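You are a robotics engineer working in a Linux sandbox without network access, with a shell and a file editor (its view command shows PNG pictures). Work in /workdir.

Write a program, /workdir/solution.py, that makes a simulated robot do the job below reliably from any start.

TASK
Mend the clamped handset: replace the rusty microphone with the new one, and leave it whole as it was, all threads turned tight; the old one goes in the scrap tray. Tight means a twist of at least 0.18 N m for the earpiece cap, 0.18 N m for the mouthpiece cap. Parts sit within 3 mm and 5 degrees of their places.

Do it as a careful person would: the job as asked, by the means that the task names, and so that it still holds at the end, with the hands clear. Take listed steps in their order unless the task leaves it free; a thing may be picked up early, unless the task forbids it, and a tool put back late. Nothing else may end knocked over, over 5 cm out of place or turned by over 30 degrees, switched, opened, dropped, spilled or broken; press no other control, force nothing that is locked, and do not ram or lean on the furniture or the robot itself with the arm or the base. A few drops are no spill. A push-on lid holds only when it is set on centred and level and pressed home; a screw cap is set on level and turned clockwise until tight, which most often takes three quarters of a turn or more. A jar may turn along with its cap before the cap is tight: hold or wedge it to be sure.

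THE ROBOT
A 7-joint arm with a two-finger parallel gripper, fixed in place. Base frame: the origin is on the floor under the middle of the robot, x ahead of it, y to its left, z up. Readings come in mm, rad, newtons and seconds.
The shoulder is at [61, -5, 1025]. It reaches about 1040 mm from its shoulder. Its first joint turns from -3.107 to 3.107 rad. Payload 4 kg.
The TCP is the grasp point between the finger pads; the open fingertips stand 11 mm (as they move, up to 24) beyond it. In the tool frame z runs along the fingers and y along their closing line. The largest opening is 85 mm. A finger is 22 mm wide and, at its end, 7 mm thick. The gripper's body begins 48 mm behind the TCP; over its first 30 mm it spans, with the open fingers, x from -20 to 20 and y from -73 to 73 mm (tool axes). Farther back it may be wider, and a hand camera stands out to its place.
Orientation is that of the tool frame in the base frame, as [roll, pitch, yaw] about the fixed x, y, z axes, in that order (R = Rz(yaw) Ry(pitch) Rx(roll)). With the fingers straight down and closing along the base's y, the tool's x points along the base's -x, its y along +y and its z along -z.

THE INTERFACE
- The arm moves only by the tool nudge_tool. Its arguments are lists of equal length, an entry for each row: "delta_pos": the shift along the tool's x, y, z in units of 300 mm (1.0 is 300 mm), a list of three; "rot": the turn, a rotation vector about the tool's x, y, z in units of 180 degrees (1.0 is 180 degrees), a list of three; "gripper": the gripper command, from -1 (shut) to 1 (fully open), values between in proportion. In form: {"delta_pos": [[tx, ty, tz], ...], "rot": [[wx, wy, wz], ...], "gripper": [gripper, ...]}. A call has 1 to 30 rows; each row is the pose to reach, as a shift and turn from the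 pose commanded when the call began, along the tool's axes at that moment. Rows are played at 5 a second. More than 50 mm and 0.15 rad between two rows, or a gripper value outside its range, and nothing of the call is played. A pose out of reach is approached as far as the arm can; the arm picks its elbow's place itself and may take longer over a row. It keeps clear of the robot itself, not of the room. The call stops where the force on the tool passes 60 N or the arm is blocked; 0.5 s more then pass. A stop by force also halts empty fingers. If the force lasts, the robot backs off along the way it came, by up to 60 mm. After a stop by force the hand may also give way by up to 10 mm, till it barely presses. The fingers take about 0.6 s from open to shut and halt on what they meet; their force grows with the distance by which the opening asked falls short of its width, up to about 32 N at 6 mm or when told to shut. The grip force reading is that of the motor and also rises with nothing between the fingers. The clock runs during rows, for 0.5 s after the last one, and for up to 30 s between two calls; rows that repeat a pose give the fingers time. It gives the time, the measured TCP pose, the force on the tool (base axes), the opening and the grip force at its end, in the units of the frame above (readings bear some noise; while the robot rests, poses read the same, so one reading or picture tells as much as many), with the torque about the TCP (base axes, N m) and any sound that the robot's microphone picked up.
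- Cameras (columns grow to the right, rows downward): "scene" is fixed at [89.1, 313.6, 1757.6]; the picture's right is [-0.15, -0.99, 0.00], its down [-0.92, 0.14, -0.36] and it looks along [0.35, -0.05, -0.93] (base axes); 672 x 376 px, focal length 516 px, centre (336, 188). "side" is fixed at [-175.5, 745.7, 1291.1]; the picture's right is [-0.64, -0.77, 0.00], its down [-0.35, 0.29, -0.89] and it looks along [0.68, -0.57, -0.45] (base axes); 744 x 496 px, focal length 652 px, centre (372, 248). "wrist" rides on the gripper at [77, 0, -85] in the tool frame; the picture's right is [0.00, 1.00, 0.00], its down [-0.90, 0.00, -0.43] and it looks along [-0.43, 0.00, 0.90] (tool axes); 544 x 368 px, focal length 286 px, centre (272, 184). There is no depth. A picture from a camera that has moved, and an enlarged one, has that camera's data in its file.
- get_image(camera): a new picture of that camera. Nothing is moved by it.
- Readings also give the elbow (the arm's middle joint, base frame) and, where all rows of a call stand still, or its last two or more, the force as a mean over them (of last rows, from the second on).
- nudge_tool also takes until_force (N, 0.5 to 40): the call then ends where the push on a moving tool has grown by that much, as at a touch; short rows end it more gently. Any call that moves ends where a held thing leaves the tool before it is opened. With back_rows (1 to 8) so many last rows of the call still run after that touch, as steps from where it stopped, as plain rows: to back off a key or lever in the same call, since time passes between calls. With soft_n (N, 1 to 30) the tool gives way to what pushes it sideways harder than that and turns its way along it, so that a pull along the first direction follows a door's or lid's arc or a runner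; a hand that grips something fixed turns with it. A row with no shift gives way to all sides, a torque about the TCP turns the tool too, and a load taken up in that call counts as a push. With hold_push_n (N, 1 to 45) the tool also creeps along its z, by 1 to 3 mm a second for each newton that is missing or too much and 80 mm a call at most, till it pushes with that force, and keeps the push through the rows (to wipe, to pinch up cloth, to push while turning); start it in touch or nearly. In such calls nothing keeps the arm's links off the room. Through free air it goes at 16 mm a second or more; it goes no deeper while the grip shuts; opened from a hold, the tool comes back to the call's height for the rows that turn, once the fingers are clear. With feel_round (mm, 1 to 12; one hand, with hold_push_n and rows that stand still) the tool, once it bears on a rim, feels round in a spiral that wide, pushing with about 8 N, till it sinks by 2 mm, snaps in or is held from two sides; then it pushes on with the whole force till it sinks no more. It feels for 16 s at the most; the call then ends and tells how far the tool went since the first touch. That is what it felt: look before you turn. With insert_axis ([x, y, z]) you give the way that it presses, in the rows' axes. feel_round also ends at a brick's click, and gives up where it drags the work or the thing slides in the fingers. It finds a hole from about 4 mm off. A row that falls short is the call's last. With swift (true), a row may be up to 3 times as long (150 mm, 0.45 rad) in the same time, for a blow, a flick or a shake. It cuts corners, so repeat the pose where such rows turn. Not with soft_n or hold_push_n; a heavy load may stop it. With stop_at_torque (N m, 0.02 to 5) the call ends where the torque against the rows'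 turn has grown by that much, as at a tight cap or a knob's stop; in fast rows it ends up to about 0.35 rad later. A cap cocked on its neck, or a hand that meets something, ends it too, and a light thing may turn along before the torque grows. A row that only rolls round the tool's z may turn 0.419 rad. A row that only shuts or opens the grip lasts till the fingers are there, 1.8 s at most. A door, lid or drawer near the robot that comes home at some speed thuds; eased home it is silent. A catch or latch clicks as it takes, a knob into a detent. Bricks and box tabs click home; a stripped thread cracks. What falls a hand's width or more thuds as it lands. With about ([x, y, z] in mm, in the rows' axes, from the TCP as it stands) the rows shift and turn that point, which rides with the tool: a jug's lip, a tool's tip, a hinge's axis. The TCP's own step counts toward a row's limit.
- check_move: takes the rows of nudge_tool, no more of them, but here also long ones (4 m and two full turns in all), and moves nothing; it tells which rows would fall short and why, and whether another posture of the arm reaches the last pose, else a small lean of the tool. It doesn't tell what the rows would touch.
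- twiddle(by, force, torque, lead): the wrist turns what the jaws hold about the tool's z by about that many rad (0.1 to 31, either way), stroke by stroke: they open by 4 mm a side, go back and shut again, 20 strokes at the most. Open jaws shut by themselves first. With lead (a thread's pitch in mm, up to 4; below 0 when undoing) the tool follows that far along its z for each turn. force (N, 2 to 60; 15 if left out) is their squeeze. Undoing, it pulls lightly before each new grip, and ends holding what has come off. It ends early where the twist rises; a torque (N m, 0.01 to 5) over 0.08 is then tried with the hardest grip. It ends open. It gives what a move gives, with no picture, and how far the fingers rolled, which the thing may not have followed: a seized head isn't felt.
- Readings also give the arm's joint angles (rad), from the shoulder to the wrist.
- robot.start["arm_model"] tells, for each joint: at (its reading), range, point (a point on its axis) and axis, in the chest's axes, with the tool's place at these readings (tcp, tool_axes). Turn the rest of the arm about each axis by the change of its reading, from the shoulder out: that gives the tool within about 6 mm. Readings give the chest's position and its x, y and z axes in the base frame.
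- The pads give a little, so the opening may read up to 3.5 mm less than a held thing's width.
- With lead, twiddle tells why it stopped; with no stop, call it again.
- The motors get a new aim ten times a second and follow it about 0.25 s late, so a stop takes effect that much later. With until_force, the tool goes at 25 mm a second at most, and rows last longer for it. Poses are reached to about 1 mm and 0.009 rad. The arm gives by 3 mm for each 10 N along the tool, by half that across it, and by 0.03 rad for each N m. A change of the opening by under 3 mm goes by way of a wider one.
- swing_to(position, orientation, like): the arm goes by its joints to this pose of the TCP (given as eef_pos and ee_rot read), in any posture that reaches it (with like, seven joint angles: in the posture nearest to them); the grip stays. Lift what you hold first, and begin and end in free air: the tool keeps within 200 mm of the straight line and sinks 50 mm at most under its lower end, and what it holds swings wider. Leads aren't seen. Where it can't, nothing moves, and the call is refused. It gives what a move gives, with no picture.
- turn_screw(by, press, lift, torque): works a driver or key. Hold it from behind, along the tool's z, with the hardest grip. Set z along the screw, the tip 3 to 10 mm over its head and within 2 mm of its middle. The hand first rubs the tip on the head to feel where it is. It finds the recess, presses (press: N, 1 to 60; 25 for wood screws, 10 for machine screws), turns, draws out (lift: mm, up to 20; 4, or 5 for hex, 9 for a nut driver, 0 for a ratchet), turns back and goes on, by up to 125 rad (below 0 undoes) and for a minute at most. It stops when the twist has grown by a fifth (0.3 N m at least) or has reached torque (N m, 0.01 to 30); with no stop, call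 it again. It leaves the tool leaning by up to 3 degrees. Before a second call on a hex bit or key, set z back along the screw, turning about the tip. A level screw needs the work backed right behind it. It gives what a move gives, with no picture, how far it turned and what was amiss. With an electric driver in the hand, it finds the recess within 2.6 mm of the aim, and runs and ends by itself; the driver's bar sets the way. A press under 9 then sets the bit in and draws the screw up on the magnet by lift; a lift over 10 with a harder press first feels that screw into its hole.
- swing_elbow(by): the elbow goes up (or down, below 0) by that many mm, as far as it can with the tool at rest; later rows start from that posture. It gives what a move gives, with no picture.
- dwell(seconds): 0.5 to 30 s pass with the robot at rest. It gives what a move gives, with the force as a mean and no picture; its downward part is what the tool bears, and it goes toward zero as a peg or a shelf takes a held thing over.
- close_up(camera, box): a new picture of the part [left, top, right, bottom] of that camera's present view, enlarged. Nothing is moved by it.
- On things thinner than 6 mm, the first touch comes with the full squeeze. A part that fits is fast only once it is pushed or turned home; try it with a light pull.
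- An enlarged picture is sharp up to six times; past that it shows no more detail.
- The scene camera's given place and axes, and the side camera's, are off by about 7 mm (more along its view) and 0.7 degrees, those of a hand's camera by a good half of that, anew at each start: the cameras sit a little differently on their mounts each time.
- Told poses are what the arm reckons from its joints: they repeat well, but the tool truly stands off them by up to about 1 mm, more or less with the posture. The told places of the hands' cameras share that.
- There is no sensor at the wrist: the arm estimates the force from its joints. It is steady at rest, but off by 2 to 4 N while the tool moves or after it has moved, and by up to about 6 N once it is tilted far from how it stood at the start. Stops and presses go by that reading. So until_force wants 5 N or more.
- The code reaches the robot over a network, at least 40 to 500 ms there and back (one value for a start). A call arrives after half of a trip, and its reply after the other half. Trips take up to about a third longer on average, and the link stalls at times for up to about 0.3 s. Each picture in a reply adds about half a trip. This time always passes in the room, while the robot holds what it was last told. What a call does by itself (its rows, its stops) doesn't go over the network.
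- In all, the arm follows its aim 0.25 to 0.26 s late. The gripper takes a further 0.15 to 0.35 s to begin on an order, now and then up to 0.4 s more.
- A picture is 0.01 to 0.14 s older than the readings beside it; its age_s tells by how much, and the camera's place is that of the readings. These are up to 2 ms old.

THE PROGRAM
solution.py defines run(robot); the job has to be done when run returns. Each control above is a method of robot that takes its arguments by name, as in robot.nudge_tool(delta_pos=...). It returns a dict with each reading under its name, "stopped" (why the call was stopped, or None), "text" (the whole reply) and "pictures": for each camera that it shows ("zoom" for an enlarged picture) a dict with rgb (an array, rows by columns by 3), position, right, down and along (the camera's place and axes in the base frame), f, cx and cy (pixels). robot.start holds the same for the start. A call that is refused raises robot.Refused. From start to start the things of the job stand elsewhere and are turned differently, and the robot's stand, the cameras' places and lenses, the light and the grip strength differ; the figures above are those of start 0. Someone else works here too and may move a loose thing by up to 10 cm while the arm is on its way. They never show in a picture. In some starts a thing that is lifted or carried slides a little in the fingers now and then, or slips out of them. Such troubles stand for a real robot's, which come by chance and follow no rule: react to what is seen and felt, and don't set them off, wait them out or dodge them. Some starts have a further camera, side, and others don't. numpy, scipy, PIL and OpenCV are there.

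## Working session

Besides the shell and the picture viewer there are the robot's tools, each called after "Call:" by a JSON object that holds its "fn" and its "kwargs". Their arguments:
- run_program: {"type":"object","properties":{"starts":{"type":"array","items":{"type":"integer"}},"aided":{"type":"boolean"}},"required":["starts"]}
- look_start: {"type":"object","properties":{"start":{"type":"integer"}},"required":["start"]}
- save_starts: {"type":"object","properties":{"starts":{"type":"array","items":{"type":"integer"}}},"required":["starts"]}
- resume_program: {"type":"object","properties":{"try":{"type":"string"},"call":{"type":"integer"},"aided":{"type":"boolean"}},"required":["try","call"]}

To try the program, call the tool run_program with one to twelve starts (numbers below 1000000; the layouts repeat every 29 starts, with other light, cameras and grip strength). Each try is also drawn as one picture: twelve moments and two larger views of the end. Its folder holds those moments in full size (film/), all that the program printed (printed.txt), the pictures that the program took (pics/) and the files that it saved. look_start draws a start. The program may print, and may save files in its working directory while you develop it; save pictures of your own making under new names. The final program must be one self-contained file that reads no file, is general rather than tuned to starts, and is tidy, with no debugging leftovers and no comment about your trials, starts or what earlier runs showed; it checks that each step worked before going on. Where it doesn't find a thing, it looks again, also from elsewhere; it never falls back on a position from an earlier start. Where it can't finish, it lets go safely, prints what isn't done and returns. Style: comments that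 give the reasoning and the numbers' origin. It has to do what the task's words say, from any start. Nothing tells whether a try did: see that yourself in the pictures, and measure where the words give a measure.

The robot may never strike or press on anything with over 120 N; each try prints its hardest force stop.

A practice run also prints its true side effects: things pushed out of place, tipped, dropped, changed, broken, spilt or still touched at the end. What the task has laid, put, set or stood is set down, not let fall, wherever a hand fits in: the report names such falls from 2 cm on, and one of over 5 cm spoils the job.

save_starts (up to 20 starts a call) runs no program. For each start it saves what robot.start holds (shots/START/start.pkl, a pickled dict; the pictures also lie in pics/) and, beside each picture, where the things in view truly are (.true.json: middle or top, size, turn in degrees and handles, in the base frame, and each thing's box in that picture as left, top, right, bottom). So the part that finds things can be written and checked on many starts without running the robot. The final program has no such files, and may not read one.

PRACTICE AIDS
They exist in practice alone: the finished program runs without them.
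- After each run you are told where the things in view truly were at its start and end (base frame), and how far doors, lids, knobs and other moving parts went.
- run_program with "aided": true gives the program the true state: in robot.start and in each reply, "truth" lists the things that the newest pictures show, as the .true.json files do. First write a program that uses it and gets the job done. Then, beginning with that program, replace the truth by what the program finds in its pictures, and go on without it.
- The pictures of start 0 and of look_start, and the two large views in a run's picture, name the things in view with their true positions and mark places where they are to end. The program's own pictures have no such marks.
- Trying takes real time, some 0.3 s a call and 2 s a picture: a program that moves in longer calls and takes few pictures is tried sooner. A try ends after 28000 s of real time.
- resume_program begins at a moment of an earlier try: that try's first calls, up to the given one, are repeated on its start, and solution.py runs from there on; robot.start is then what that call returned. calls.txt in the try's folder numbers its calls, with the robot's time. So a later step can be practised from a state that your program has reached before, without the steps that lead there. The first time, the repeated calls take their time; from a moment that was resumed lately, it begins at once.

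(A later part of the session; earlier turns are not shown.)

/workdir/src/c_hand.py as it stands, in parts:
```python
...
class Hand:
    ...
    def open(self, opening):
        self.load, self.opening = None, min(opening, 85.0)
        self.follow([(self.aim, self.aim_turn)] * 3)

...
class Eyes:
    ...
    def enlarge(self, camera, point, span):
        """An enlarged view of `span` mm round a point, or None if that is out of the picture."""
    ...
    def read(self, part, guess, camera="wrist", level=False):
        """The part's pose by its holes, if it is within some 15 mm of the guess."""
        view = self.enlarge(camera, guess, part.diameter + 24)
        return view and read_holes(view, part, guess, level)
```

```bash
cd /workdir && cat src/a_head.py src/b_vision.py
```

```text
"""Replace the rusty microphone of the clamped telephone handset.

The hand unscrews the mouthpiece cap and parks it on the table, sets the rusty
microphone down in the scrap tray, seats the new one holes up (as the leaflet
shows), screws the cap back on and tries both caps for tightness.

Both caps and the new microphone carry rings of sound holes. Fitting those rings
in an enlarged picture tells which part it is and gives its pose, on the table
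or in the fingers, to a few tenths of a millimetre. Loose things are looked at
again right before they are used, since they may have been moved or have slid.

Lengths are in mm, angles in rad, forces in N, all in the base frame.
"""
from collections import namedtuple

import cv2
import numpy as np
from scipy.optimize import least_squares
from scipy.spatial.transform import Rotation

UP = np.array([0.0, 0.0, 1.0])


def hole_rings(*radii):
    """A middle hole and rings of 6, 12, 18 holes round it, in the part's top face."""
    holes = [(0.0, 0.0, 0.0)]
    for ring, radius in enumerate(radii, 1):
        angles = np.arange(6 * ring) * np.pi / (3 * ring)
        holes += [(radius * np.cos(a), radius * np.sin(a), 0.0) for a in angles]
    return np.array(holes)


# Sizes as measured on the parts. `grip` is how far below the top face the fingertips go:
# they must stay 5 mm above a cap's seam, and 2 mm above the neck from which a seated
# microphone stands out by 11 mm.
Part = namedtuple("Part", "name diameter height grip holes hole_radius")
MOUTH_CAP = Part("mouthpiece cap", 52.0, 27.2, 22.0, hole_rings(6.1, 12.23, 16.15), 0.95)
EAR_CAP = Part("earpiece cap", 52.0, 24.2, 19.0, hole_rings(5.5), 1.0)
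NEW_MIC = Part("new microphone", 36.0, 18.0, 9.0, hole_rings(5.43, 10.85), 1.15)
OLD_MIC = Part("rusty microphone", 36.0, 18.0, 9.0, None, None)

# The handset and its surroundings, likewise measured.
CAP_SPACING = 150.0          # between the axes of the two caps
CAP_TOP_OVER_TABLE = 77.2    # top of the tight mouthpiece cap
MIC_TOP_UNDER_CAP = 6.2      # top of a seated microphone, below that
THREAD_PITCH = 3.0
THREAD_LENGTH = 6.0          # two turns: a cap that is only set on stands so much higher
TRAY_FLOOR = 4.0             # over the table
TRAY_RIM = 30.0
TRAY_SIZE = (120.0, 100.0)
BENCH_HEIGHT = 740.0         # a usual table, only to aim the first look; it is then measured


class Trouble(Exception):
    """A step cannot be finished; the text says why."""


def flat(vector):
    """The horizontal part of a point or vector."""
    return np.array([vector[0], vector[1], 0.0])


def heading(angle):
    return np.array([np.cos(angle), np.sin(angle), 0.0])


def bearing(vector):
    return np.arctan2(vector[1], vector[0])


def wrap(angle, period=2 * np.pi):
    return (angle + period / 2) % period - period / 2


def lean(normal):
    """The angle between a unit vector and straight up."""
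    return np.arccos(np.clip(normal[2], -1.0, 1.0))


# ---------------------------------------------------------------------------- pictures

class View:
    """A picture with its pinhole camera."""

    def __init__(self, rgb, origin, axes, f, centre):
        self.rgb, self.origin, self.axes, self.f, self.centre = rgb, origin, axes, f, centre
        self.clear = np.ones(rgb.shape[:2], np.uint8)  # 0 where the robot's own hand is

    @classmethod
    def of(cls, picture):
        axes = np.column_stack([picture[key] for key in ("right", "down", "along")])
        return cls(picture["rgb"], np.array(picture["position"], float),
                   Rotation.from_matrix(axes).as_matrix(), picture["f"],
                   np.array([picture["cx"], picture["cy"]], float))

    def remounted(self, error):
        """The view with its camera shifted by error[:3] and turned by error[3:] (own axes)."""
        return View(self.rgb, self.origin + self.axes @ error[:3],
                    self.axes @ Rotation.from_rotvec(error[3:]).as_matrix(), self.f, self.centre)

    def depth(self, points):
        return (points - self.origin) @ self.axes[:, 2]

    def pixel(self, points):
        local = (points - self.origin) @ self.axes
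        return self.centre + self.f * local[..., :2] / np.maximum(local[..., 2:], 1e-3)

    def on_plane(self, pixels, z):
        """Where the pixels' rays meet the level plane at height z."""
        slopes = (np.asarray(pixels) - self.centre) / self.f
        rays = slopes @ self.axes[:, :2].T + self.axes[:, 2]
        return self.origin + rays * (z - self.origin[2]) / rays[..., 2:]


class Plan:
    """A view redrawn as seen from straight above; true to scale at the middle's height.

    Colour is kept as logarithms of ratios, which do not change with the amount of light.
    """

    STEP = 2.0  # mm per cell

    def __init__(self, view, middle, reach):
        offsets = np.arange(-reach, reach + 1, self.STEP)
        x, y = np.meshgrid(offsets, offsets)
        self.points = np.dstack([x, y, np.zeros_like(x)]) + middle
        # Pixel centres lie at halves; a light blur takes out the grain.
        pixels = (view.pixel(self.points) - 0.5).clip(-9, 9999).astype(np.float32)
        self.seen = cv2.remap(view.clear, pixels, None, cv2.INTER_NEAREST) > 0
        logs = np.log(cv2.GaussianBlur(view.rgb.astype(np.float32), (0, 0), 0.8) + 4.0)
        bright, tint = logs.mean(2), logs[..., :2] - logs[..., 1:]
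        # Table, leaflet and arm are grey: the brighter, paler pixels tell the camera's cast.
        pale = (bright >= np.median(bright)) & (np.abs(tint).max(2) < 0.25)
        tint -= np.median(tint[pale], axis=0) if pale.any() else 0.0
        layers = cv2.remap(np.dstack([bright, tint]), pixels, None, cv2.INTER_LINEAR,
                           borderMode=cv2.BORDER_REPLICATE)
        self.bright, self.red, self.yellow = cv2.split(layers)

    def distance_to(self, point):
        return np.linalg.norm((self.points - point)[..., :2], axis=2)

    def at(self, layer, points):
        """The layer's values at points; zero outside the plan."""
        cells = np.rint((points - self.points[0, 0])[..., :2] / self.STEP).astype(int)
        inside = ((cells >= 0) & (cells < len(layer))).all(-1)
        cells = cells.clip(0, len(layer) - 1)
        return layer[cells[..., 1], cells[..., 0]] * inside

    def disc_mean(self, layer, radius):
        cells = int(radius / self.STEP)
        disc = cv2.getStructuringElement(cv2.MORPH_ELLIPSE, (2 * cells + 1,) * 2)
        return cv2.filter2D(layer.astype(np.float32), -1, disc / disc.sum())

    def peaks(self, score, least, apart, count):
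        """Up to `count` best places with a score over `least`, `apart` mm from one another."""
        score = np.where(self.seen, score, -np.inf)
        found = []
        while len(found) < count and score.max() > least:
            found.append(self.points[np.unravel_index(score.argmax(), score.shape)])
            score[self.distance_to(found[-1]) < apart] = -np.inf
        return found

    # Measured colours, as (red, yellow): table (0, 0), handset (0.08, 0.34), board (0.21, 0.35),
    # rust (0.5, 0.2 to 0.5), tray (0.65 to 1.1, 0.05). The limits lie between them.
    def handset_colour(self):
        return self.seen & (self.yellow > 0.2) & (self.red < 0.145)

    def tray_colour(self):
        return self.seen & (self.red > 0.5) & (self.yellow < 0.25 * self.red)

    def rust_colour(self):
        return self.seen & (self.red > 0.32) & (self.yellow > 0.3 * self.red)

    def bare_table(self):
        """Cells that are grey, about as bright as the table, and have no edge in them."""
        grey = self.seen & (self.disc_mean(np.hypot(self.red, self.yellow), 2) < 0.12)
        if not grey.any():
            return grey
        # A thing's outline changes the brightness by 5 % or more a mm, a shadow's by under 2 %.
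        slope = np.hypot(*np.gradient(self.bright, self.STEP))
        shade = self.bright - np.median(self.bright[grey])
        return grey & (slope < 0.025) & (shade > -0.6) & (shade < 0.25)

    def room(self, free):
        """For each cell, the distance to the nearest cell that is not free."""
        return cv2.distanceTransform(np.pad(free, 1).astype(np.uint8), cv2.DIST_L2,
                                     5)[1:-1, 1:-1] * self.STEP

    def fit_tray(self):
        """The tray's middle, the bearing of its long side and the share of it seen in red."""
        evidence = np.where(self.tray_colour(), 1.0, -1.0 * self.seen).astype(np.float32)
        offsets = np.arange(-40, 41) * self.STEP  # covers half the tray's diagonal
        grid = np.dstack(np.meshgrid(offsets, offsets))
        best = None, 0.0, 0.0
        for angle in np.arange(0, np.pi, np.radians(5)):
            shape = ((np.abs(grid @ heading(angle)[:2]) < TRAY_SIZE[0] / 2)
                     & (np.abs(grid @ heading(angle + np.pi / 2)[:2]) < TRAY_SIZE[1] / 2))
            score = cv2.filter2D(evidence, -1, (shape / shape.sum()).astype(np.float32),
                                 borderType=cv2.BORDER_CONSTANT)
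            if score.max() > best[2]:
                best = self.points[np.unravel_index(score.argmax(), score.shape)], angle, score.max()
        return best

    def cap_candidates(self):
        """Places where a disc nearly as wide as a cap has the handset's colour."""
        return self.peaks(self.disc_mean(self.handset_colour(), 24), 0.55, 45, 8)

    def mic_candidates(self):
        """Colourless discs of a microphone's size that are brighter than most of their rim."""
        spots = self.disc_mean(self.bright, 4)
        around = [np.roll(spots, np.rint(25 / self.STEP * heading(a)[:2]).astype(int), (1, 0))
                  for a in np.arange(12) * np.pi / 6]
        score = self.disc_mean(self.bright, 15) - np.sort(around, axis=0)[-3]
        grey = self.disc_mean(np.hypot(self.red, self.yellow), 15) < 0.12
        return self.peaks(np.where(grey, score, -1.0), 0.02, 30, 8)


# A part's pose: the middle of its top face, that face's normal, the turn of its hole
# pattern (known modulo 60 degrees), and the holes that were seen (index, pixel).
Sighting = namedtuple("Sighting", "top normal spin holes pixels")


def dark_dots(rgb, radius):
    """Pixel positions of dark spots of about this radius, in sun or shade alike."""
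    def kernel(size):
        return cv2.getStructuringElement(cv2.MORPH_ELLIPSE, (int(size) | 1,) * 2)

    grey = cv2.GaussianBlur(rgb.astype(np.float32).mean(2), (0, 0), max(0.5, radius / 4))
    darkness = 1 - grey / (cv2.morphologyEx(grey, cv2.MORPH_CLOSE, kernel(3.2 * radius + 2)) + 1)
    smooth = cv2.GaussianBlur(darkness, (0, 0), 0.6 * radius)
    tops = (smooth == cv2.dilate(smooth, kernel(2.4 * radius + 1))) & (smooth > 0.12)
    half = int(1.2 * radius + 1)
    rows, columns = np.mgrid[-half:half + 1, -half:half + 1]
    window = np.hypot(rows, columns) <= half + 0.5
    dots = []
    for row, column in np.argwhere(tops[half:-half, half:-half]) + half:
        patch = darkness[row + rows, column + columns]
        weight = (patch - 0.6 * smooth[row, column]).clip(0) * window + 1e-9
        dots.append([column + 0.5 + np.average(columns, weights=weight),
                     row + 0.5 + np.average(rows, weights=weight)])
    return np.reshape(dots, (-1, 2))


def match_holes(dots, holes):
    """The best match of a hole pattern among dots (both in mm): hole and dot indices.

    Each dot is tried as the middle hole: its six nearest neighbours must form a hexagon,
    whose affine map then says where the outer rings have to be.
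    """
    model = np.column_stack([holes[:, :2], np.ones(len(holes))])
    best = np.array([], int), np.array([], int)
    for middle in dots if len(dots) >= 7 else []:
        near = np.argsort(np.linalg.norm(dots - middle, axis=1))[:7]
        near[1:] = near[1:][np.argsort(bearing((dots[near[1:]] - middle).T))]
        mapping = np.linalg.lstsq(model[:7], dots[near], rcond=None)[0]
        stretch = np.linalg.svd(mapping[:2], compute_uv=False)
        if np.abs(model[:7] @ mapping - dots[near]).max() > 0.6 or not (
                0.55 < stretch[1] and stretch[0] < 1.4):
            continue
        for _ in range(2):
            gaps = np.linalg.norm((model @ mapping)[:, None] - dots, axis=2)
            found = np.flatnonzero(gaps.min(1) < 1.2)  # under a third of the holes' spacing
            partners = gaps.argmin(1)[found]
            mapping = np.linalg.lstsq(model[found], dots[partners], rcond=None)[0]
        if len(found) > len(best[0]):
            best = found, partners
    return best


def place_holes(holes, top, spin, tilt=(0.0, 0.0)):
    turn = Rotation.from_rotvec([*tilt, 0.0]) * Rotation.from_rotvec(spin * UP)
    return turn.apply(holes) + top


def read_holes(view, part, guess, level=False):
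    """Find the part's hole pattern near `guess`; a Sighting, or None.

    With `level` the part is taken to stand level at the guess's height. Otherwise the
    pattern's size and shape give height and tilt as well.
    """
    mm_per_pixel = view.depth(guess) / view.f
    pixels = dark_dots(view.rgb, part.hole_radius / mm_per_pixel)
    dots = view.on_plane(pixels, guess[2])
    holes, partners = match_holes(dots[:, :2], part.holes)
    if len(holes) < max(7, 0.8 * len(part.holes)):  # a finger may hide a few
        return None
    # The microphone's and the earpiece's holes look like the mouthpiece's inner rings.
    middle = dots[partners[0]]
    if part is not MOUTH_CAP and len(match_holes(dots[:, :2], MOUTH_CAP.holes)[0]) > 27:
        return None

    def unpack(x):
        return (np.append(x[:2], guess[2]), x[2], (0.0, 0.0)) if level else (x[:3], x[3], x[4:])

    def misfit(x):
        placed = place_holes(part.holes[holes], *unpack(x))
        return ((view.pixel(placed) - pixels[partners]) * mm_per_pixel).ravel()

    spin = bearing(dots[partners[1]] - middle) - bearing(part.holes[holes[1]])
    start = [*middle[:2], spin] if level else [*middle, spin, 0.0, 0.0]
    fit = least_squares(misfit, start, loss="soft_l1", f_scale=0.1, x_scale="jac")
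    if np.sqrt(np.mean(fit.fun ** 2)) > (0.5 if level else 0.25):
        return None
    top, spin, tilt = unpack(fit.x)
    normal = Rotation.from_rotvec([*tilt, 0.0]).apply(UP)
    return Sighting(top, normal, spin, holes, pixels[partners])


def fit_mount(looks):
    """The hand camera's mounting error and the cap's top, from (view, sighting) pairs.

    The cap stands still, so the error is what makes it appear in one place in all views.
    """
    first = looks[0][1]

    def misfit(x):
        gaps = [x[:3] / 4.0 * 0.3, x[3:6] / 0.007 * 0.3]  # weak pull: 4 mm, 0.4 degrees as told
        for view, seen in looks:
            view = view.remounted(x[:6])
            spin = x[9] + np.pi / 3 * np.rint((seen.spin - first.spin) / (np.pi / 3))
            placed = place_holes(MOUTH_CAP.holes[seen.holes], x[6:9], spin)
            gaps.append((view.pixel(placed) - seen.pixels).ravel() * view.depth(x[6:9]) / view.f)
        return np.concatenate(gaps)

    fit = least_squares(misfit, [0, 0, 0, 0, 0, 0, *first.top, first.spin], x_scale="jac")
    return fit.x[:6], fit.x[6:9], np.sqrt(np.mean(fit.fun[6:] ** 2))
```

```bash
cd /workdir && cat src/c_hand.py src/z_dev.py tools/build.sh
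```

```text
# ---------------------------------------------------------------------------- the hand

class Slipped(Exception):
    """The held part has left the fingers."""


def upright(yaw):
    """Fingers straight down, the hand camera on the side that `yaw` points to."""
    return Rotation.from_euler("xyz", [np.pi, 0.0, yaw])


def fingertip_reach(opening):
    """How far the fingertips stand beyond the TCP: they swing forward as they close."""
    return np.interp(opening, [0, 36, 52, 85], [24, 23, 21, 11])


class Hand:
    """Moves in base-frame terms. nudge_tool works from the last commanded pose, kept here."""

    ROW_SHIFT, ROW_TURN, ROWS = 40.0, 0.14, 30  # within nudge_tool's limits
    TOUCH = 6.0  # the force reading drifts by up to 4 N in motion

    def __init__(self, robot):
        self.robot = robot
        self.load = None
        self.adopt(robot.start)
        self.opening = self.width

    def adopt(self, reply):
        """Take the measured pose as the commanded one, after moves that the robot chose."""
        self.reply = reply
        self.aim, self.aim_turn = self.tcp, self.turn

    @property
    def tcp(self):
        return np.array(self.reply["eef_pos"], float)

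    @property
    def turn(self):
        return Rotation.from_euler("xyz", self.reply["ee_rot"])

    @property
    def yaw(self):
        return bearing(self.aim_turn.apply([1.0, 0.0, 0.0]))

    @property
    def width(self):
        return self.reply["gripper_width"]

    def spans(self, part):
        return abs(self.width - part.diameter) < 4.0  # the pads give by up to 3.5 mm

    def follow(self, poses, **options):
        """Play (position, orientation) rows; True if the robot ended them early."""
        for first in range(0, len(poses), self.ROWS):
            rows = poses[first:first + self.ROWS]
            back = self.aim_turn.inv()
            self.reply = self.robot.nudge_tool(
                delta_pos=[(back.apply(p - self.aim) / 300.0).tolist() for p, _ in rows],
                rot=[((back * turn).as_rotvec() / np.pi).tolist() for _, turn in rows],
                gripper=[float(np.clip(self.opening / 42.5 - 1, -1, 1))] * len(rows), **options)
            self.aim, self.aim_turn = rows[-1]
            ended = bool(self.reply["stopped"]) or "out of reach" in self.reply["text"]
            if ended:
                self.adopt(self.reply)
            if self.load and not self.spans(self.load):
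                part, self.load = self.load, None
                raise Slipped(f"the {part.name} slipped out of the fingers")
            if ended:
                return True
        return False

    def line(self, position, turn=None, step=ROW_SHIFT, start=None):
        """Rows along a straight line, turning the short way."""
        origin, origin_turn = start or (self.aim, self.aim_turn)
        spin = np.zeros(3) if turn is None else (turn * origin_turn.inv()).as_rotvec()
        count = int(max(np.linalg.norm(position - origin) / step,
                        np.linalg.norm(spin) / self.ROW_TURN)) + 1
        return [(origin + (position - origin) * share,
                 Rotation.from_rotvec(spin * share) * origin_turn)
                for share in np.arange(1, count + 1) / count]

    def through_air(self, poses):
        """Play rows that should meet nothing; the last is repeated so that the arm is still."""
        if self.follow(poses + poses[-1:]):
            raise Trouble("the arm was stopped on its way: "
                          + (self.reply["stopped"] or "out of reach"))

    def move(self, position, turn=None, step=ROW_SHIFT):
        self.through_air(self.line(position, turn, step))

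    def settle(self, position, turn=None, step=ROW_SHIFT):
        """Move, then trim away most of the 1 mm by which the arm may miss."""
        self.move(position, turn, step)
        for _ in range(3):
            miss = position - self.tcp
            if np.linalg.norm(miss[:2]) < 0.5 and abs(miss[2]) < 0.6:
                break
            self.move(self.aim + 0.7 * miss)

    def roll_to(self, position, yaw):
        """The turn about the vertical that ends at `yaw` and keeps the last joint in range.

        That joint is at its middle with the camera pointing away from the robot, and with
        the elbow's help reaches somewhat past half a turn to either side.
        """
        joint = self.reply["joint angles"][6]
        now = joint + wrap(self.yaw - bearing(self.aim) - joint)
        goals = wrap(yaw - bearing(position)) + 2 * np.pi * np.array([0, -1, 1])
        goals = goals[np.abs(goals) < np.pi + 0.1]
        goal = goals[np.abs(goals - now).argmin()]
        return goal - now + wrap(bearing(position) - bearing(self.aim))

    def travel(self, position, yaw, clear):
        """Go upright to a place: up to height `clear`, across while turning, then down."""
        across = max(clear, min(position[2], self.aim[2]))
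        roll, start_yaw = self.roll_to(position, yaw), self.yaw
        poses = self.line(flat(self.aim) + max(across, self.aim[2]) * UP)
        lifted, over = poses[-1][0], flat(position) + max(clear, position[2]) * UP
        legs = int(abs(roll) / 1.5) + 1  # in legs, since a long turn is not the short way
        for share in np.arange(1, legs + 1) / legs:
            poses += self.line(lifted + (over - lifted) * share, upright(start_yaw + roll * share),
                               start=poses[-1])
        if over[2] > position[2]:
            poses += self.line(position, start=poses[-1])
        self.through_air(poses)

    def guarded(self, position, step=2.5):
        """Move until something resists; True if it did. Short rows keep the touch light."""
        for _ in range(4):
            before = self.tcp
            if not self.follow(self.line(position, step=step), until_force=self.TOUCH):
                return False
            if np.linalg.norm(self.tcp - before) < 1.0:
                break  # stopped twice at one place: a real touch, not the reading's drift
        return True

    def open(self, opening):
        self.load, self.opening = None, min(opening, 85.0)
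        self.follow([(self.aim, self.aim_turn)] * 3)

    def grasp(self, part):
        """Shut the fingers; True if they halt at the part's width."""
        self.open(0.0)
        self.load = part if self.spans(part) else None
        return self.load is not None

    def twiddle(self, **arguments):
        """Turn a cap stroke by stroke; returns the robot's reason for ending, if any."""
        self.load = None
        self.adopt(self.robot.twiddle(**arguments))
        self.opening = 0.0 if self.reply["grasp_force"] > 5 else self.width
        return self.reply["stopped"] or ""


class Eyes:
    """The cameras. The hand camera's views are corrected for its mounting error."""

    def __init__(self, robot, hand):
        self.robot, self.hand = robot, hand
        self.mount_error = np.zeros(6)
        self.first = {name: View.of(picture) for name, picture in robot.start["pictures"].items()}
        self.fixed = [name for name in ("scene", "side") if name in self.first]
        wrist, back = self.first["wrist"], hand.turn.inv()
        self.wrist_offset = back.apply(wrist.origin - hand.tcp)
        self.wrist_axes = back.as_matrix() @ wrist.axes

    def look(self, camera):
        view = View.of(self.robot.get_image(camera=camera)["pictures"][camera])
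        if camera != "wrist":
            return view
        view = view.remounted(self.mount_error)
        # Blank the fingers and their links (tool axes, from the gripper's given sizes).
        pad = self.hand.width / 2
        outline = [(x, side * y, z) for side in (-1, 1) for x, y, z in
                   [(14, pad + 12, 26), (22, pad + 35, -20), (22, 80, -48), (-60, 80, -20)]]
        if self.hand.load:
            outline += [(pad + 5, side * pad, 42) for side in (-1, 1)]
        pixels = view.pixel(self.hand.turn.apply(outline) + self.hand.tcp).astype(np.int32)
        cv2.fillConvexPoly(view.clear, cv2.convexHull(pixels), 0)
        return view

    def enlarge(self, camera, point, span):
        """An enlarged view of `span` mm round a point, or None if that is out of the picture."""
        whole = self.first[camera]
        if camera == "wrist":
            whole = View(whole.rgb, self.hand.tcp + self.hand.turn.apply(self.wrist_offset),
                         self.hand.turn.as_matrix() @ self.wrist_axes, whole.f, whole.centre)
        size, middle = np.array(whole.rgb.shape[1::-1]), whole.pixel(point)
        if whole.depth(point) < 30 or (middle < 0).any() or (middle > size).any():
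            return None
        # No finer than six times, past which a picture shows nothing more.
        half = np.clip(span / 2 * whole.f / whole.depth(point), size[1] / 12, size[1] / 2)
        middle = middle.clip(half, size - half)
        box = [int(edge) for edge in (*(middle - half), *(middle + half))]
        view = View.of(self.robot.close_up(camera=camera, box=box)["pictures"]["zoom"])
        return view.remounted(self.mount_error) if camera == "wrist" else view

    def read(self, part, guess, camera="wrist", level=False):
        """The part's pose by its holes, if it is within some 15 mm of the guess."""
        view = self.enlarge(camera, guess, part.diameter + 24)
        return view and read_holes(view, part, guess, level)



# ---- development logging only
np.set_printoptions(precision=2, suppress=True, linewidth=200)
_run = run
class _Log:
    def __init__(s, robot):
        s.r = robot; s.start = robot.start; s.Refused = robot.Refused; s.n = 0; s.last = {}
    def __getattr__(s, name):
        def call(**kw):
            r = getattr(s.r, name)(**kw); s.n += 1
            if 'eef_pos' in r:
                extra = {k: v for k, v in r.items() if k in ('fingers rolled', 'strokes') or 'sound' in k or 'reach' in k or 'heard' in k}
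                opt = {k: v for k, v in kw.items() if k not in ('delta_pos', 'rot', 'gripper')}
                print(f"   #{s.n} {name[:5]} t{r['time']} p{r['eef_pos']} y{r['ee_rot'][2]} w{r['gripper_width']} g{r['grasp_force']} Fz{r['force'][2]} Tz{r['torque'][2]} j7 {r['joint angles'][6]}", opt or '', (r['stopped'] or '')[:90], extra or '')
                known = ('time','eef_pos','ee_rot','force','mean force','torque','gripper_width','grasp_force','joint','elbow','chest','stopped','fingers','strokes')
                for l in r['text'].splitlines():
                    if not l.startswith(known): print('      TEXT', l[:200])
            else:
                print(f"   #{s.n} {name} {kw}")
            for t in r.get('truth') or []:
                if 'centre' in t and ('micro' in t['name'] or 'piece' in t['name'] or 'tray' in t['name']):
                    v = (t['centre'], t.get('yaw'), t.get('tilt'))
                    if s.last.get(t['name']) != v:
                        s.last[t['name']] = v; print('      TRUE', t['name'], *v)
            return r
        return call
_read = Eyes.read
def _logged_read(self, part, guess, *a, **k):
    s = _read(self, part, guess, *a, **k)
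    print('      read', part.name, guess, '->', s and (s.top, np.degrees(s.normal[:2]), round(float(np.degrees(wrap(s.spin, np.pi/3))), 1), len(s.holes)))
    if s and part is EAR_CAP:
        pass
    return s
Eyes.read = _logged_read
def run(robot):
    import traceback
    try:
        _run(_Log(robot))
    except Exception:
        print('CRASH', traceback.format_exc()[-900:])

#!/bin/bash
cd /workdir
cat src/a_head.py src/b_vision.py src/c_hand.py src/d_job.py > solution.py
[ "$1" = final ] || cat src/z_dev.py $2 >> solution.py
python3 -c "import ast;ast.parse(open('solution.py').read())"
```

```bash
cd /workdir && cat src/d_job.py; ls runs shots | head -80
```

```text
# ---------------------------------------------------------------------------- the job

class Job:
    TRIES = 5
    TIGHT = 0.35  # N m: about twice the 0.18 asked, and half of what the fingers can apply

    def __init__(self, robot):
        self.hand = Hand(robot)
        self.eyes = Eyes(robot, self.hand)
        self.mouth = self.ear = None  # the tops of the tight caps
        self.table = BENCH_HEIGHT
        self.tray = self.tray_yaw = None
        self.places = {}  # where each loose part's top was last known to be

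    # ---- getting about

    @property
    def cruise(self):
        """TCP height at which a held part, reaching 35 mm below it, clears the caps by 20 mm."""
        return self.table + CAP_TOP_OVER_TABLE + 55.0

    def go(self, place, yaw=None, height=None):
        """Bring the hand over a place."""
        yaw = self.hand.yaw if yaw is None else yaw
        self.hand.travel(flat(place) + (height or self.cruise) * UP, yaw, self.cruise)

    def side_yaw(self, place):
        """Camera to one side as seen from the robot, whichever side is the shorter turn."""
        return min((bearing(place) + side * np.pi / 2 for side in (-1, 1)),
                   key=lambda yaw: abs(self.hand.roll_to(place, yaw)))

    def overlook(self, place):
        """Look down on a place from 340 mm over the table, well above the leaflet.

        With the camera pointing away from the robot, the fingers hide only what is nearer
        to the robot, and the picture's long side runs along the table.
        """
        self.go(place, bearing(place), self.table + 340.0)
        return self.eyes.look("wrist")

    def lookouts(self, near):
        """Views in which to search for something, from the cheapest to the most roundabout."""
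        yield "wrist", self.eyes.look("wrist")
        for camera in self.eyes.fixed:
            yield camera, self.eyes.look(camera)
        for sideways, inward in ((0.0, 0.0), (0.45, 60.0), (-0.45, 60.0), (0.9, 0.0), (-0.9, 0.0)):
            distance = np.clip(np.linalg.norm(near[:2]) - inward, 350.0, 680.0)
            yield "wrist", self.overlook(distance * heading(bearing(near) + sideways))
            yield "scene", self.eyes.look("scene")  # the arm now hides another part of it

    # ---- finding the handset

    def find_mouthpiece(self):
        """The mouthpiece cap is the disc of the handset's colour that has 37 holes."""
        scene = self.eyes.first["scene"]
        middle = scene.on_plane(scene.centre, BENCH_HEIGHT + CAP_TOP_OVER_TABLE)
        for camera, view in self.lookouts(middle):
            for guess in Plan(view, middle, 600).cap_candidates():
                seen = self.eyes.read(MOUTH_CAP, guess, camera)
                # The leaflet's drawings of it are smaller, so seem far away, and are aslant.
                if seen and abs(seen.top[2] - guess[2]) < 80 and lean(seen.normal) < 0.4:
                    return seen.top
        raise Trouble("the handset was not found")

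    def measure_handset(self):
        """Find both caps exactly, and the hand camera's mounting error along the way."""
        hand, top = self.hand, self.find_mouthpiece()
        self.table = top[2] - CAP_TOP_OVER_TABLE
        yaw = self.side_yaw(top)
        self.go(top, yaw, top[2] + 150.0)
        seen = self.eyes.read(MOUTH_CAP, top)
        for guess in [] if seen else Plan(self.eyes.look("wrist"), top, 120).cap_candidates():
            seen = seen or self.eyes.read(MOUTH_CAP, guess)
        if not seen:
            raise Trouble("the hand camera does not see the mouthpiece cap")
        top = seen.top
        self.table = top[2] - CAP_TOP_OVER_TABLE

        # Opposite sides tell the camera's sideways error, two leans its error along the
        # fingers, and two distances its error in aim.
        looks = []
        for side, distance, tilt in ((0, 120, 0.0), (0, 55, 0.3), (0, 55, -0.3), (0, 55, 0.0),
                                     (np.pi, 55, 0.0), (np.pi, 120, 0.0)):
            if abs(wrap(yaw + side - hand.yaw)) > 1.0:
                self.go(top, yaw + side)
            turn = upright(yaw + side) * Rotation.from_rotvec([0.0, tilt, 0.0])
            hand.move(top - turn.apply([0.0, 0.0, distance]), turn)
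            view = self.eyes.enlarge("wrist", top, 70)
            seen = read_holes(view, MOUTH_CAP, top)
            if seen:
                looks.append((view, seen))
        if len(looks) < 5:
            raise Trouble("the mouthpiece cap was not seen well enough")
        self.eyes.mount_error, self.mouth, misfit = fit_mount(looks)
        if misfit > 0.6:
            raise Trouble("the views of the mouthpiece cap do not agree")
        self.table = self.mouth[2] - CAP_TOP_OVER_TABLE

        ear_level = self.mouth - (MOUTH_CAP.height - EAR_CAP.height) * UP
        self.overlook(self.mouth)
        for camera, view in self.lookouts(self.mouth):
            for guess in Plan(view, ear_level, 220).cap_candidates():
                if abs(np.linalg.norm(guess - ear_level) - CAP_SPACING) < 30:
                    seen = self.eyes.read(EAR_CAP, guess, camera, level=True)
                    if seen:
                        self.ear = seen.top
                        return
        raise Trouble("the earpiece cap was not found")

    # ---- finding loose things

    def find_tray(self):
        for _, view in self.lookouts(self.mouth if self.tray is None else self.tray):
            if self.see_tray(view, self.mouth, 500) > 0.7:
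                return
        raise Trouble("the scrap tray was not found")

    def see_tray(self, view, near, reach):
        """Update the tray's place from a view; returns the share of it that was seen."""
        middle, yaw, share = Plan(view, flat(near) + (self.table + TRAY_RIM) * UP, reach).fit_tray()
        if share > 0.1:
            self.tray, self.tray_yaw = flat(middle) + (self.table + TRAY_FLOOR) * UP, yaw
        return share

    def search(self, part):
        """Search the table for a part that shows its holes; its top's rough place."""
        near = self.places.get(part.name, self.mouth)
        level = flat(near) + (self.table + part.height) * UP
        for camera, view in self.lookouts(near):
            plan = Plan(view, level, 450)
            for guess in plan.mic_candidates() if part is NEW_MIC else plan.cap_candidates():
                seen = self.eyes.read(part, guess, camera)
                if seen and -40 < seen.top[2] - level[2] < 90 and lean(seen.normal) < 0.5:
                    self.places[part.name] = seen.top if camera == "wrist" else guess
                    return
        raise Trouble(f"the {part.name} was not found")

    def locate(self, part):
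        """Go over a part and measure it from there, searching if it is not where it was."""
        for _ in range(self.TRIES):
            place = self.places[part.name]
            self.go(place)
            seen = self.eyes.read(part, place)
            if seen and np.linalg.norm((seen.top - place)[:2]) < 25:
                self.places[part.name] = seen.top
                return seen
            self.search(part)
        raise Trouble(f"the {part.name} could not be measured")

    def parking_spot(self, avoid=()):
        """The bare place near the mouthpiece, and on the robot's side of it, for the cap."""
        middle = flat(self.mouth) + self.table * UP
        along = (self.ear - self.mouth) / CAP_SPACING
        free = False
        for place in (self.mouth, (self.mouth + self.ear) / 2 - 90 * heading(bearing(self.mouth))):
            plan = Plan(self.overlook(place), middle, 330)
            free = free | plan.bare_table()
        for place in (self.places[NEW_MIC.name], *avoid):  # the fingers need room there, too
            free &= plan.distance_to(place) > 45
        # Only bare patches that reach the handset's board are surely this table.
        room = plan.room(free)
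        patches = cv2.connectedComponents((room > 6).astype(np.uint8))[1]
        by_board = (plan.distance_to(self.mouth + 75 * along) < 75) & (patches > 0)
        room *= np.isin(patches, patches[by_board])
        outward = (plan.points - middle) @ heading(bearing(middle))
        score = np.minimum(room, 70) - 0.08 * plan.distance_to(middle) - 0.1 * outward.clip(0)
        score[(room < 42) | (np.linalg.norm(plan.points[..., :2], axis=2) < 330)] = -np.inf
        if not np.isfinite(score.max()):
            raise Trouble("there is no room to put the cap down")
        return plan.points[np.unravel_index(score.argmax(), score.shape)]

    def grasp_yaw(self, part, top):
        """The hand's turn that leaves the fingers most room beside a part on the table."""
        plan = Plan(self.eyes.look("wrist"), flat(top) + self.table * UP, 110)
        own = plan.distance_to(top) < part.diameter / 2 + 14  # with its side and its shadow
        room = plan.room(plan.bare_table() | own | ~plan.seen)
        room = np.minimum(room, self.room_by_layout(plan.points))
        reach = np.arange(part.diameter / 2 + 12, 70, 4.0)  # pads out to the knuckles

        def merit(yaw):
            closing = heading(yaw + np.pi / 2)
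            least = plan.at(room, top + np.concatenate([reach, -reach])[:, None] * closing).min()
            # The leaflet and the wall are on the far side; keep the camera away from there.
            return (min(least, 30.0) - 6 * max(0.0, np.cos(yaw - bearing(top)))
                    - abs(self.hand.roll_to(top, yaw)))

        return max(self.hand.yaw + np.radians(np.arange(0, 360, 10)), key=merit)

    def room_by_layout(self, points):
        """Distance from points to the handset and the tray, which a view may not show whole."""
        axis = flat(self.ear - self.mouth) / CAP_SPACING
        offsets = (points - self.mouth) * (1, 1, 0)
        beside = offsets - (offsets @ axis).clip(0, CAP_SPACING)[..., None] * axis
        in_tray = (points - self.tray) @ np.column_stack(
            [heading(self.tray_yaw), heading(self.tray_yaw + np.pi / 2)])
        outside = (np.abs(in_tray) - np.array(TRAY_SIZE) / 2).clip(0)
        return np.minimum(np.linalg.norm(beside, axis=-1) - MOUTH_CAP.diameter / 2,
                          np.linalg.norm(outside, axis=-1))

    # ---- picking up and setting down

    @staticmethod
    def grasp_point(part, top):
        return top + (fingertip_reach(part.diameter) - part.grip) * UP

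    def grip(self, part, top, yaw):
        """Lower the open fingers round a part and shut them; True if they hold it."""
        hand, point = self.hand, self.grasp_point(part, top)
        hand.opening = part.diameter + 22
        # From here the fingertips are 10 mm over the part, and all of it is in view.
        self.go(top, yaw, point[2] + part.grip + 10)
        if part.holes is not None:
            seen = self.eyes.read(part, top, level=part is EAR_CAP)
            if not seen or np.linalg.norm(seen.top - top) > 6:
                return False
            point = self.grasp_point(part, seen.top)
        if hand.guarded(point + 2 * UP, step=4.0):
            return False
        hand.settle(point)
        if hand.grasp(part):
            return True
        hand.open(part.diameter + 22)
        return False

    def pick_up(self, part):
        for _ in range(self.TRIES):
            seen = self.locate(part)
            if self.grip(part, seen.top, self.grasp_yaw(part, seen.top)):
                return
        raise Trouble(f"the {part.name} could not be grasped")

    def in_fingers(self, part):
        """The held part's top and normal in the tool's axes."""
        hand = self.hand
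        nominal = np.array([0.0, 0.0, fingertip_reach(part.diameter) - part.grip])
        seen = part.holes is not None and self.eyes.read(part, hand.tcp + hand.turn.apply(nominal))
        if not seen:
            return nominal, -UP
        return hand.turn.inv().apply(seen.top - hand.tcp), hand.turn.inv().apply(seen.normal)

    def lower(self, part, top, start):
        """Lower the held part, level, from `start` mm above until it touches.

        `top` is where its top should then be; returns how much higher it has stopped, or
        None if it met nothing.
        """
        hand, known = self.hand, None
        for _ in range(3):  # until it has stayed put in the fingers during the last move
            offset, normal = self.in_fingers(part)
            if known is not None and np.linalg.norm(offset - known) < 0.5:
                break
            known = offset
            turn = upright(hand.yaw) * Rotation.align_vectors([-UP], [normal])[0]
            goal = top - turn.apply(offset)
            hand.settle(goal + start * UP, turn, step=25.0)
        if not hand.guarded(hand.aim - (start + 4) * UP):
            return None
        offset, _ = self.in_fingers(part)
        return (hand.tcp + hand.turn.apply(offset) - top)[2]

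    def let_go(self, part):
        """Open a little, so as to sweep nothing aside, and rise clear."""
        self.places[part.name] = self.hand.tcp + self.hand.turn.apply(
            [0.0, 0.0, fingertip_reach(part.diameter) - part.grip])
        self.hand.open(part.diameter + 14)
        self.hand.move(self.hand.aim + (part.grip + 12) * UP, step=15.0)

    # ---- the steps

    def prepare(self):
        self.hand.opening = 85.0
        self.measure_handset()
        self.overlook(self.mouth)
        self.find_tray()
        self.search(NEW_MIC)

    def remove_cap(self):
        hand = self.hand
        spot = self.parking_spot()
        self.places[MOUTH_CAP.name] = self.mouth
        for _ in range(self.TRIES):
            self.go(self.mouth, self.side_yaw(self.mouth))
            if not self.grip(MOUTH_CAP, self.locate(MOUTH_CAP).top, hand.yaw):
                continue
            hand.twiddle(by=-20.0, lead=-THREAD_PITCH, force=20.0)
            if not hand.grasp(MOUTH_CAP) or hand.guarded(hand.aim + 18 * UP):
                self.let_go(MOUTH_CAP)
                continue
            self.go(spot)
            yaw = self.grasp_yaw(MOUTH_CAP, spot)
            self.go(spot, yaw)
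            print("park", spot, self.lower(MOUTH_CAP, spot + MOUTH_CAP.height * UP, 8.0))
            self.let_go(MOUTH_CAP)
            return
        raise Trouble("the mouthpiece cap did not come off")

    def scrap_old(self):
        hand = self.hand
        seat = self.mouth - MIC_TOP_UNDER_CAP * UP
        yaw = min((self.tray_yaw + side * np.pi / 2 for side in (-1, 1)),
                  key=lambda yaw: abs(wrap(yaw - bearing(self.tray))))
        if not self.grip(OLD_MIC, seat, yaw):
            raise Trouble("old mic not grasped")
        hand.move(hand.aim + 12 * UP, step=5.0)
        for _ in range(self.TRIES):
            before = self.tray
            self.go(self.tray - 45 * heading(hand.yaw))
            share = self.see_tray(self.eyes.look("wrist"), self.tray, 220)
            print("tray", self.tray, self.tray_yaw, share)
            if share > 0.4 and np.linalg.norm(self.tray - before) < 15:
                break
        yaw = hand.yaw + wrap(self.tray_yaw + np.pi / 2 - hand.yaw, np.pi)
        self.go(self.tray, yaw)
        print("scrap", self.lower(OLD_MIC, self.tray + OLD_MIC.height * UP, 14.0))
        self.let_go(OLD_MIC)
        self.go(self.tray - 50 * heading(hand.yaw))
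        self.eyes.look("wrist")

    def seat_new(self):
        seat = self.mouth - MIC_TOP_UNDER_CAP * UP
        self.pick_up(NEW_MIC)
        self.go(seat)
        print("seat", self.lower(NEW_MIC, seat, 11.0))
        self.let_go(NEW_MIC)
        seen = self.eyes.read(NEW_MIC, seat)
        print("seated", seen.top - seat, np.degrees(lean(seen.normal)))

    def replace_cap(self):
        rest = self.mouth + THREAD_LENGTH * UP
        self.pick_up(MOUTH_CAP)
        self.go(rest)
        print("set on", self.lower(MOUTH_CAP, rest, 19.0))
        self.let_go(MOUTH_CAP)
        seen = self.eyes.read(MOUTH_CAP, rest)
        print("resting", seen.top - rest, np.degrees(lean(seen.normal)), np.degrees(seen.spin))
        self.tighten(MOUTH_CAP, self.mouth, seen.top)

    def tighten(self, cap, home, top):
        for _ in range(2):
            self.grip(cap, top, self.side_yaw(home))
            before = self.eyes.read(cap, top, level=cap is EAR_CAP)
            why = self.hand.twiddle(by=16.0, lead=THREAD_PITCH, force=15.0, torque=self.TIGHT)
            self.let_go(cap)
            seen = self.eyes.read(cap, home, level=cap is EAR_CAP)
            print("tighten", why, self.hand.reply.get("fingers rolled"), seen.top - home,
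                  np.degrees(wrap(seen.spin - before.spin, np.pi / 3)))
            top = seen.top

    def check_earpiece(self):
        self.go(self.ear, self.side_yaw(self.ear))
        self.ear = self.eyes.read(EAR_CAP, self.ear, level=True).top
        self.tighten(EAR_CAP, self.ear, self.ear)


def run(robot):
    job = Job(robot)
    for step in (job.prepare, job.remove_cap, job.scrap_old, job.seat_new, job.replace_cap,
                 job.check_earpiece):
        print("STEP", step.__name__)
        step()
    job.go(job.hand.tcp, height=job.cruise + 60)
runs:
003_start0
004_start0
005_start0
006_start0
006_start2
006_start9
007_start0
008_start0

shots:
0
1
10
11
12
13
14
15
16
17
18
19
2
20
21
22
23
24
25
26
27
28
29
3
30
31
32
33
34
35
36
37
38
39
4
5
6
7
8
9
```

```bash
cd /workdir && sed -i 's/hole_rings(5.5), 1.0)/hole_rings(5.05), 1.0)/' src/a_head.py && python3 - <<'E'
p='src/c_hand.py'
s=open(p).read()
s=s.replace('''        """The part's pose by its holes, if it is within some 15 mm of the guess."""
        view = self.enlarge(camera, guess, part.diameter + 24)
''','''        """The part's pose by its holes, if it is near the guess.

        The fixed cameras are far off and less well known, so their guesses get more margin.
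        """
        view = self.enlarge(camera, guess, part.diameter + (24 if camera == "wrist" else 60))
''')
open(p,'w').write(s)
E
tools/build.sh
```

```text
(no output)
```

Call:
{"fn": "run_program", "kwargs": {"starts": [0], "aided": true}}

```text
start 0: the program ran to its end; ended at 302 s after 131 calls; force stops 0; side effects: none; picture: runs/009_start0/film.png
truly, at the start (base frame, mm): new microphone middle [462.0, 10.0, 749.0], turned 10.0 degrees; earpiece cap middle [407.0, 343.0, 802.0], turned -45.0 degrees; mouthpiece cap middle [513.0, 237.0, 803.0], turned -45.0 degrees; scrap tray top [315.0, 212.0, 744.0], turned 118.0 degrees
truly, at the end (base frame, mm): new microphone middle [513.0, 237.0, 802.0], turned 10.0 degrees; earpiece cap middle [407.0, 343.0, 802.0], turned -45.0 degrees; mouthpiece cap middle [513.0, 237.0, 803.0], turned 114.0 degrees; rusty microphone middle [314.0, 213.0, 753.0], turned -45.0 degrees; scrap tray top [315.0, 212.0, 744.0], turned 118.0 degrees; scrap tray middle [315.0, 212.0, 755.0], turned -62.0 degrees; handset leaflet middle [645.0, 569.0, 873.0], turned -46.0 degrees
truly, parts that move: television power button slides from 0 (shut) to 2 (open) mm: -0 at the start, -0 to -0 on the way, -0 at the end
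 [513.0, 237.0, 809.0] 125.0 0
   #118 nudge t227.3 p[511.9, 236.7, 822.4] y-2.967 w51.9 g31.5 Fz6.7 Tz0.06 j7 2.293 {'until_force': 6.0}  
set on None
   #119 nudge t229.4 p[511.9, 236.7, 822.5] y-2.967 w66.1 g0.0 Fz0.5 Tz0.0 j7 2.293   
   #120 nudge t230.9 p[511.9, 236.6, 853.4] y-2.967 w66.4 g0.0 Fz-2.5 Tz-0.01 j7 2.321   
   #121 close_up {'camera': 'wrist', 'box': [193, 147, 351, 306]}
      read mouthpiece cap [512.1  236.73 823.2 ] -> (array([512.07, 236.9 , 822.93]), array([0.04, 0.  ]), 5.3, 37)
resting [-0.03  0.17 -0.27] 0.039204851149551405 -174.66969719148426
   #122 nudge t234.5 p[511.2, 236.8, 854.4] y2.004 w74.5 g0.1 Fz-0.3 Tz0.0 j7 1.22   
   #123 close_up {'camera': 'wrist', 'box': [194, 146, 351, 303]}
      read mouthpiece cap [512.07 236.9  822.93] -> (array([512.25, 236.89, 823.17]), array([ 0.16, -0.01]), 5.3, 37)
   #124 nudge t237.0 p[512.5, 236.5, 824.6] y2.005 w73.9 g0.1 Fz0.4 Tz0.03 j7 1.203 {'until_force': 6.0}  
   #125 nudge t238.1 p[512.5, 236.7, 822.1] y2.005 w73.9 g0.0 Fz-0.4 Tz-0.05 j7 1.201   
   #126 nudge t240.3 p[512.4, 236.6, 822.4] y2.005 w51.6 g31.9 Fz-0.3 Tz0.0 j7 1.201   
   #127 close_up {'camera': 'wrist', 'box': [171, 168, 370, 368]}
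      read mouthpiece cap [512.07 236.9  822.93] -> (array([512.22, 236.73, 822.99]), array([0.15, 0.01]), 5.4, 37)
   #128 twidd t298.2 p[512.1, 236.8, 817.2] y-0.339 w64.7 g0.0 Fz-1.2 Tz0.06 j7 -0.735 {'by': 16.0, 'lead': 3.0, 'force': 15.0, 'torque': 0.35} the twist at the wrist rose to the torque asked for {'fingers rolled': 12.462, 'strokes': 6}
      TRUE mouthpiece cap [513.0, 237.0, 803.0] 114.0 0
   #129 nudge t299.9 p[512.1, 236.8, 817.2] y-0.339 w66.7 g0.1 Fz-1.3 Tz0.13 j7 -0.735   
   #130 nudge t301.4 p[512.3, 236.6, 851.4] y-0.339 w66.7 g0.0 Fz0.4 Tz0.02 j7 -0.742   
   #131 close_up {'camera': 'wrist', 'box': [193, 145, 348, 299]}
      read mouthpiece cap [512.1  236.73 817.2 ] -> None
CRASH Traceback (most recent call last):
  File "solution.py", line 935, in run
    _run(_Log(robot))
    ~~~~^^^^^^^^^^^^^
  File "solution.py", line 895, in run
    step()
    ~~~~^^
  File "solution.py", line 871, in replace_cap
    self.tighten(MOUTH_CAP, self.mouth, seen.top)
    ~~~~~~~~~~~~^^^^^^^^^^^^^^^^^^^^^^^^^^^^^^^^^
  File "solution.py", line 880, in tighten
    print("tighten", why, self.hand.reply.get("fingers rolled"), seen.top - home,
                                                                 ^^^^^^^^
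AttributeError: 'NoneType' object has no attribute 'top'
```

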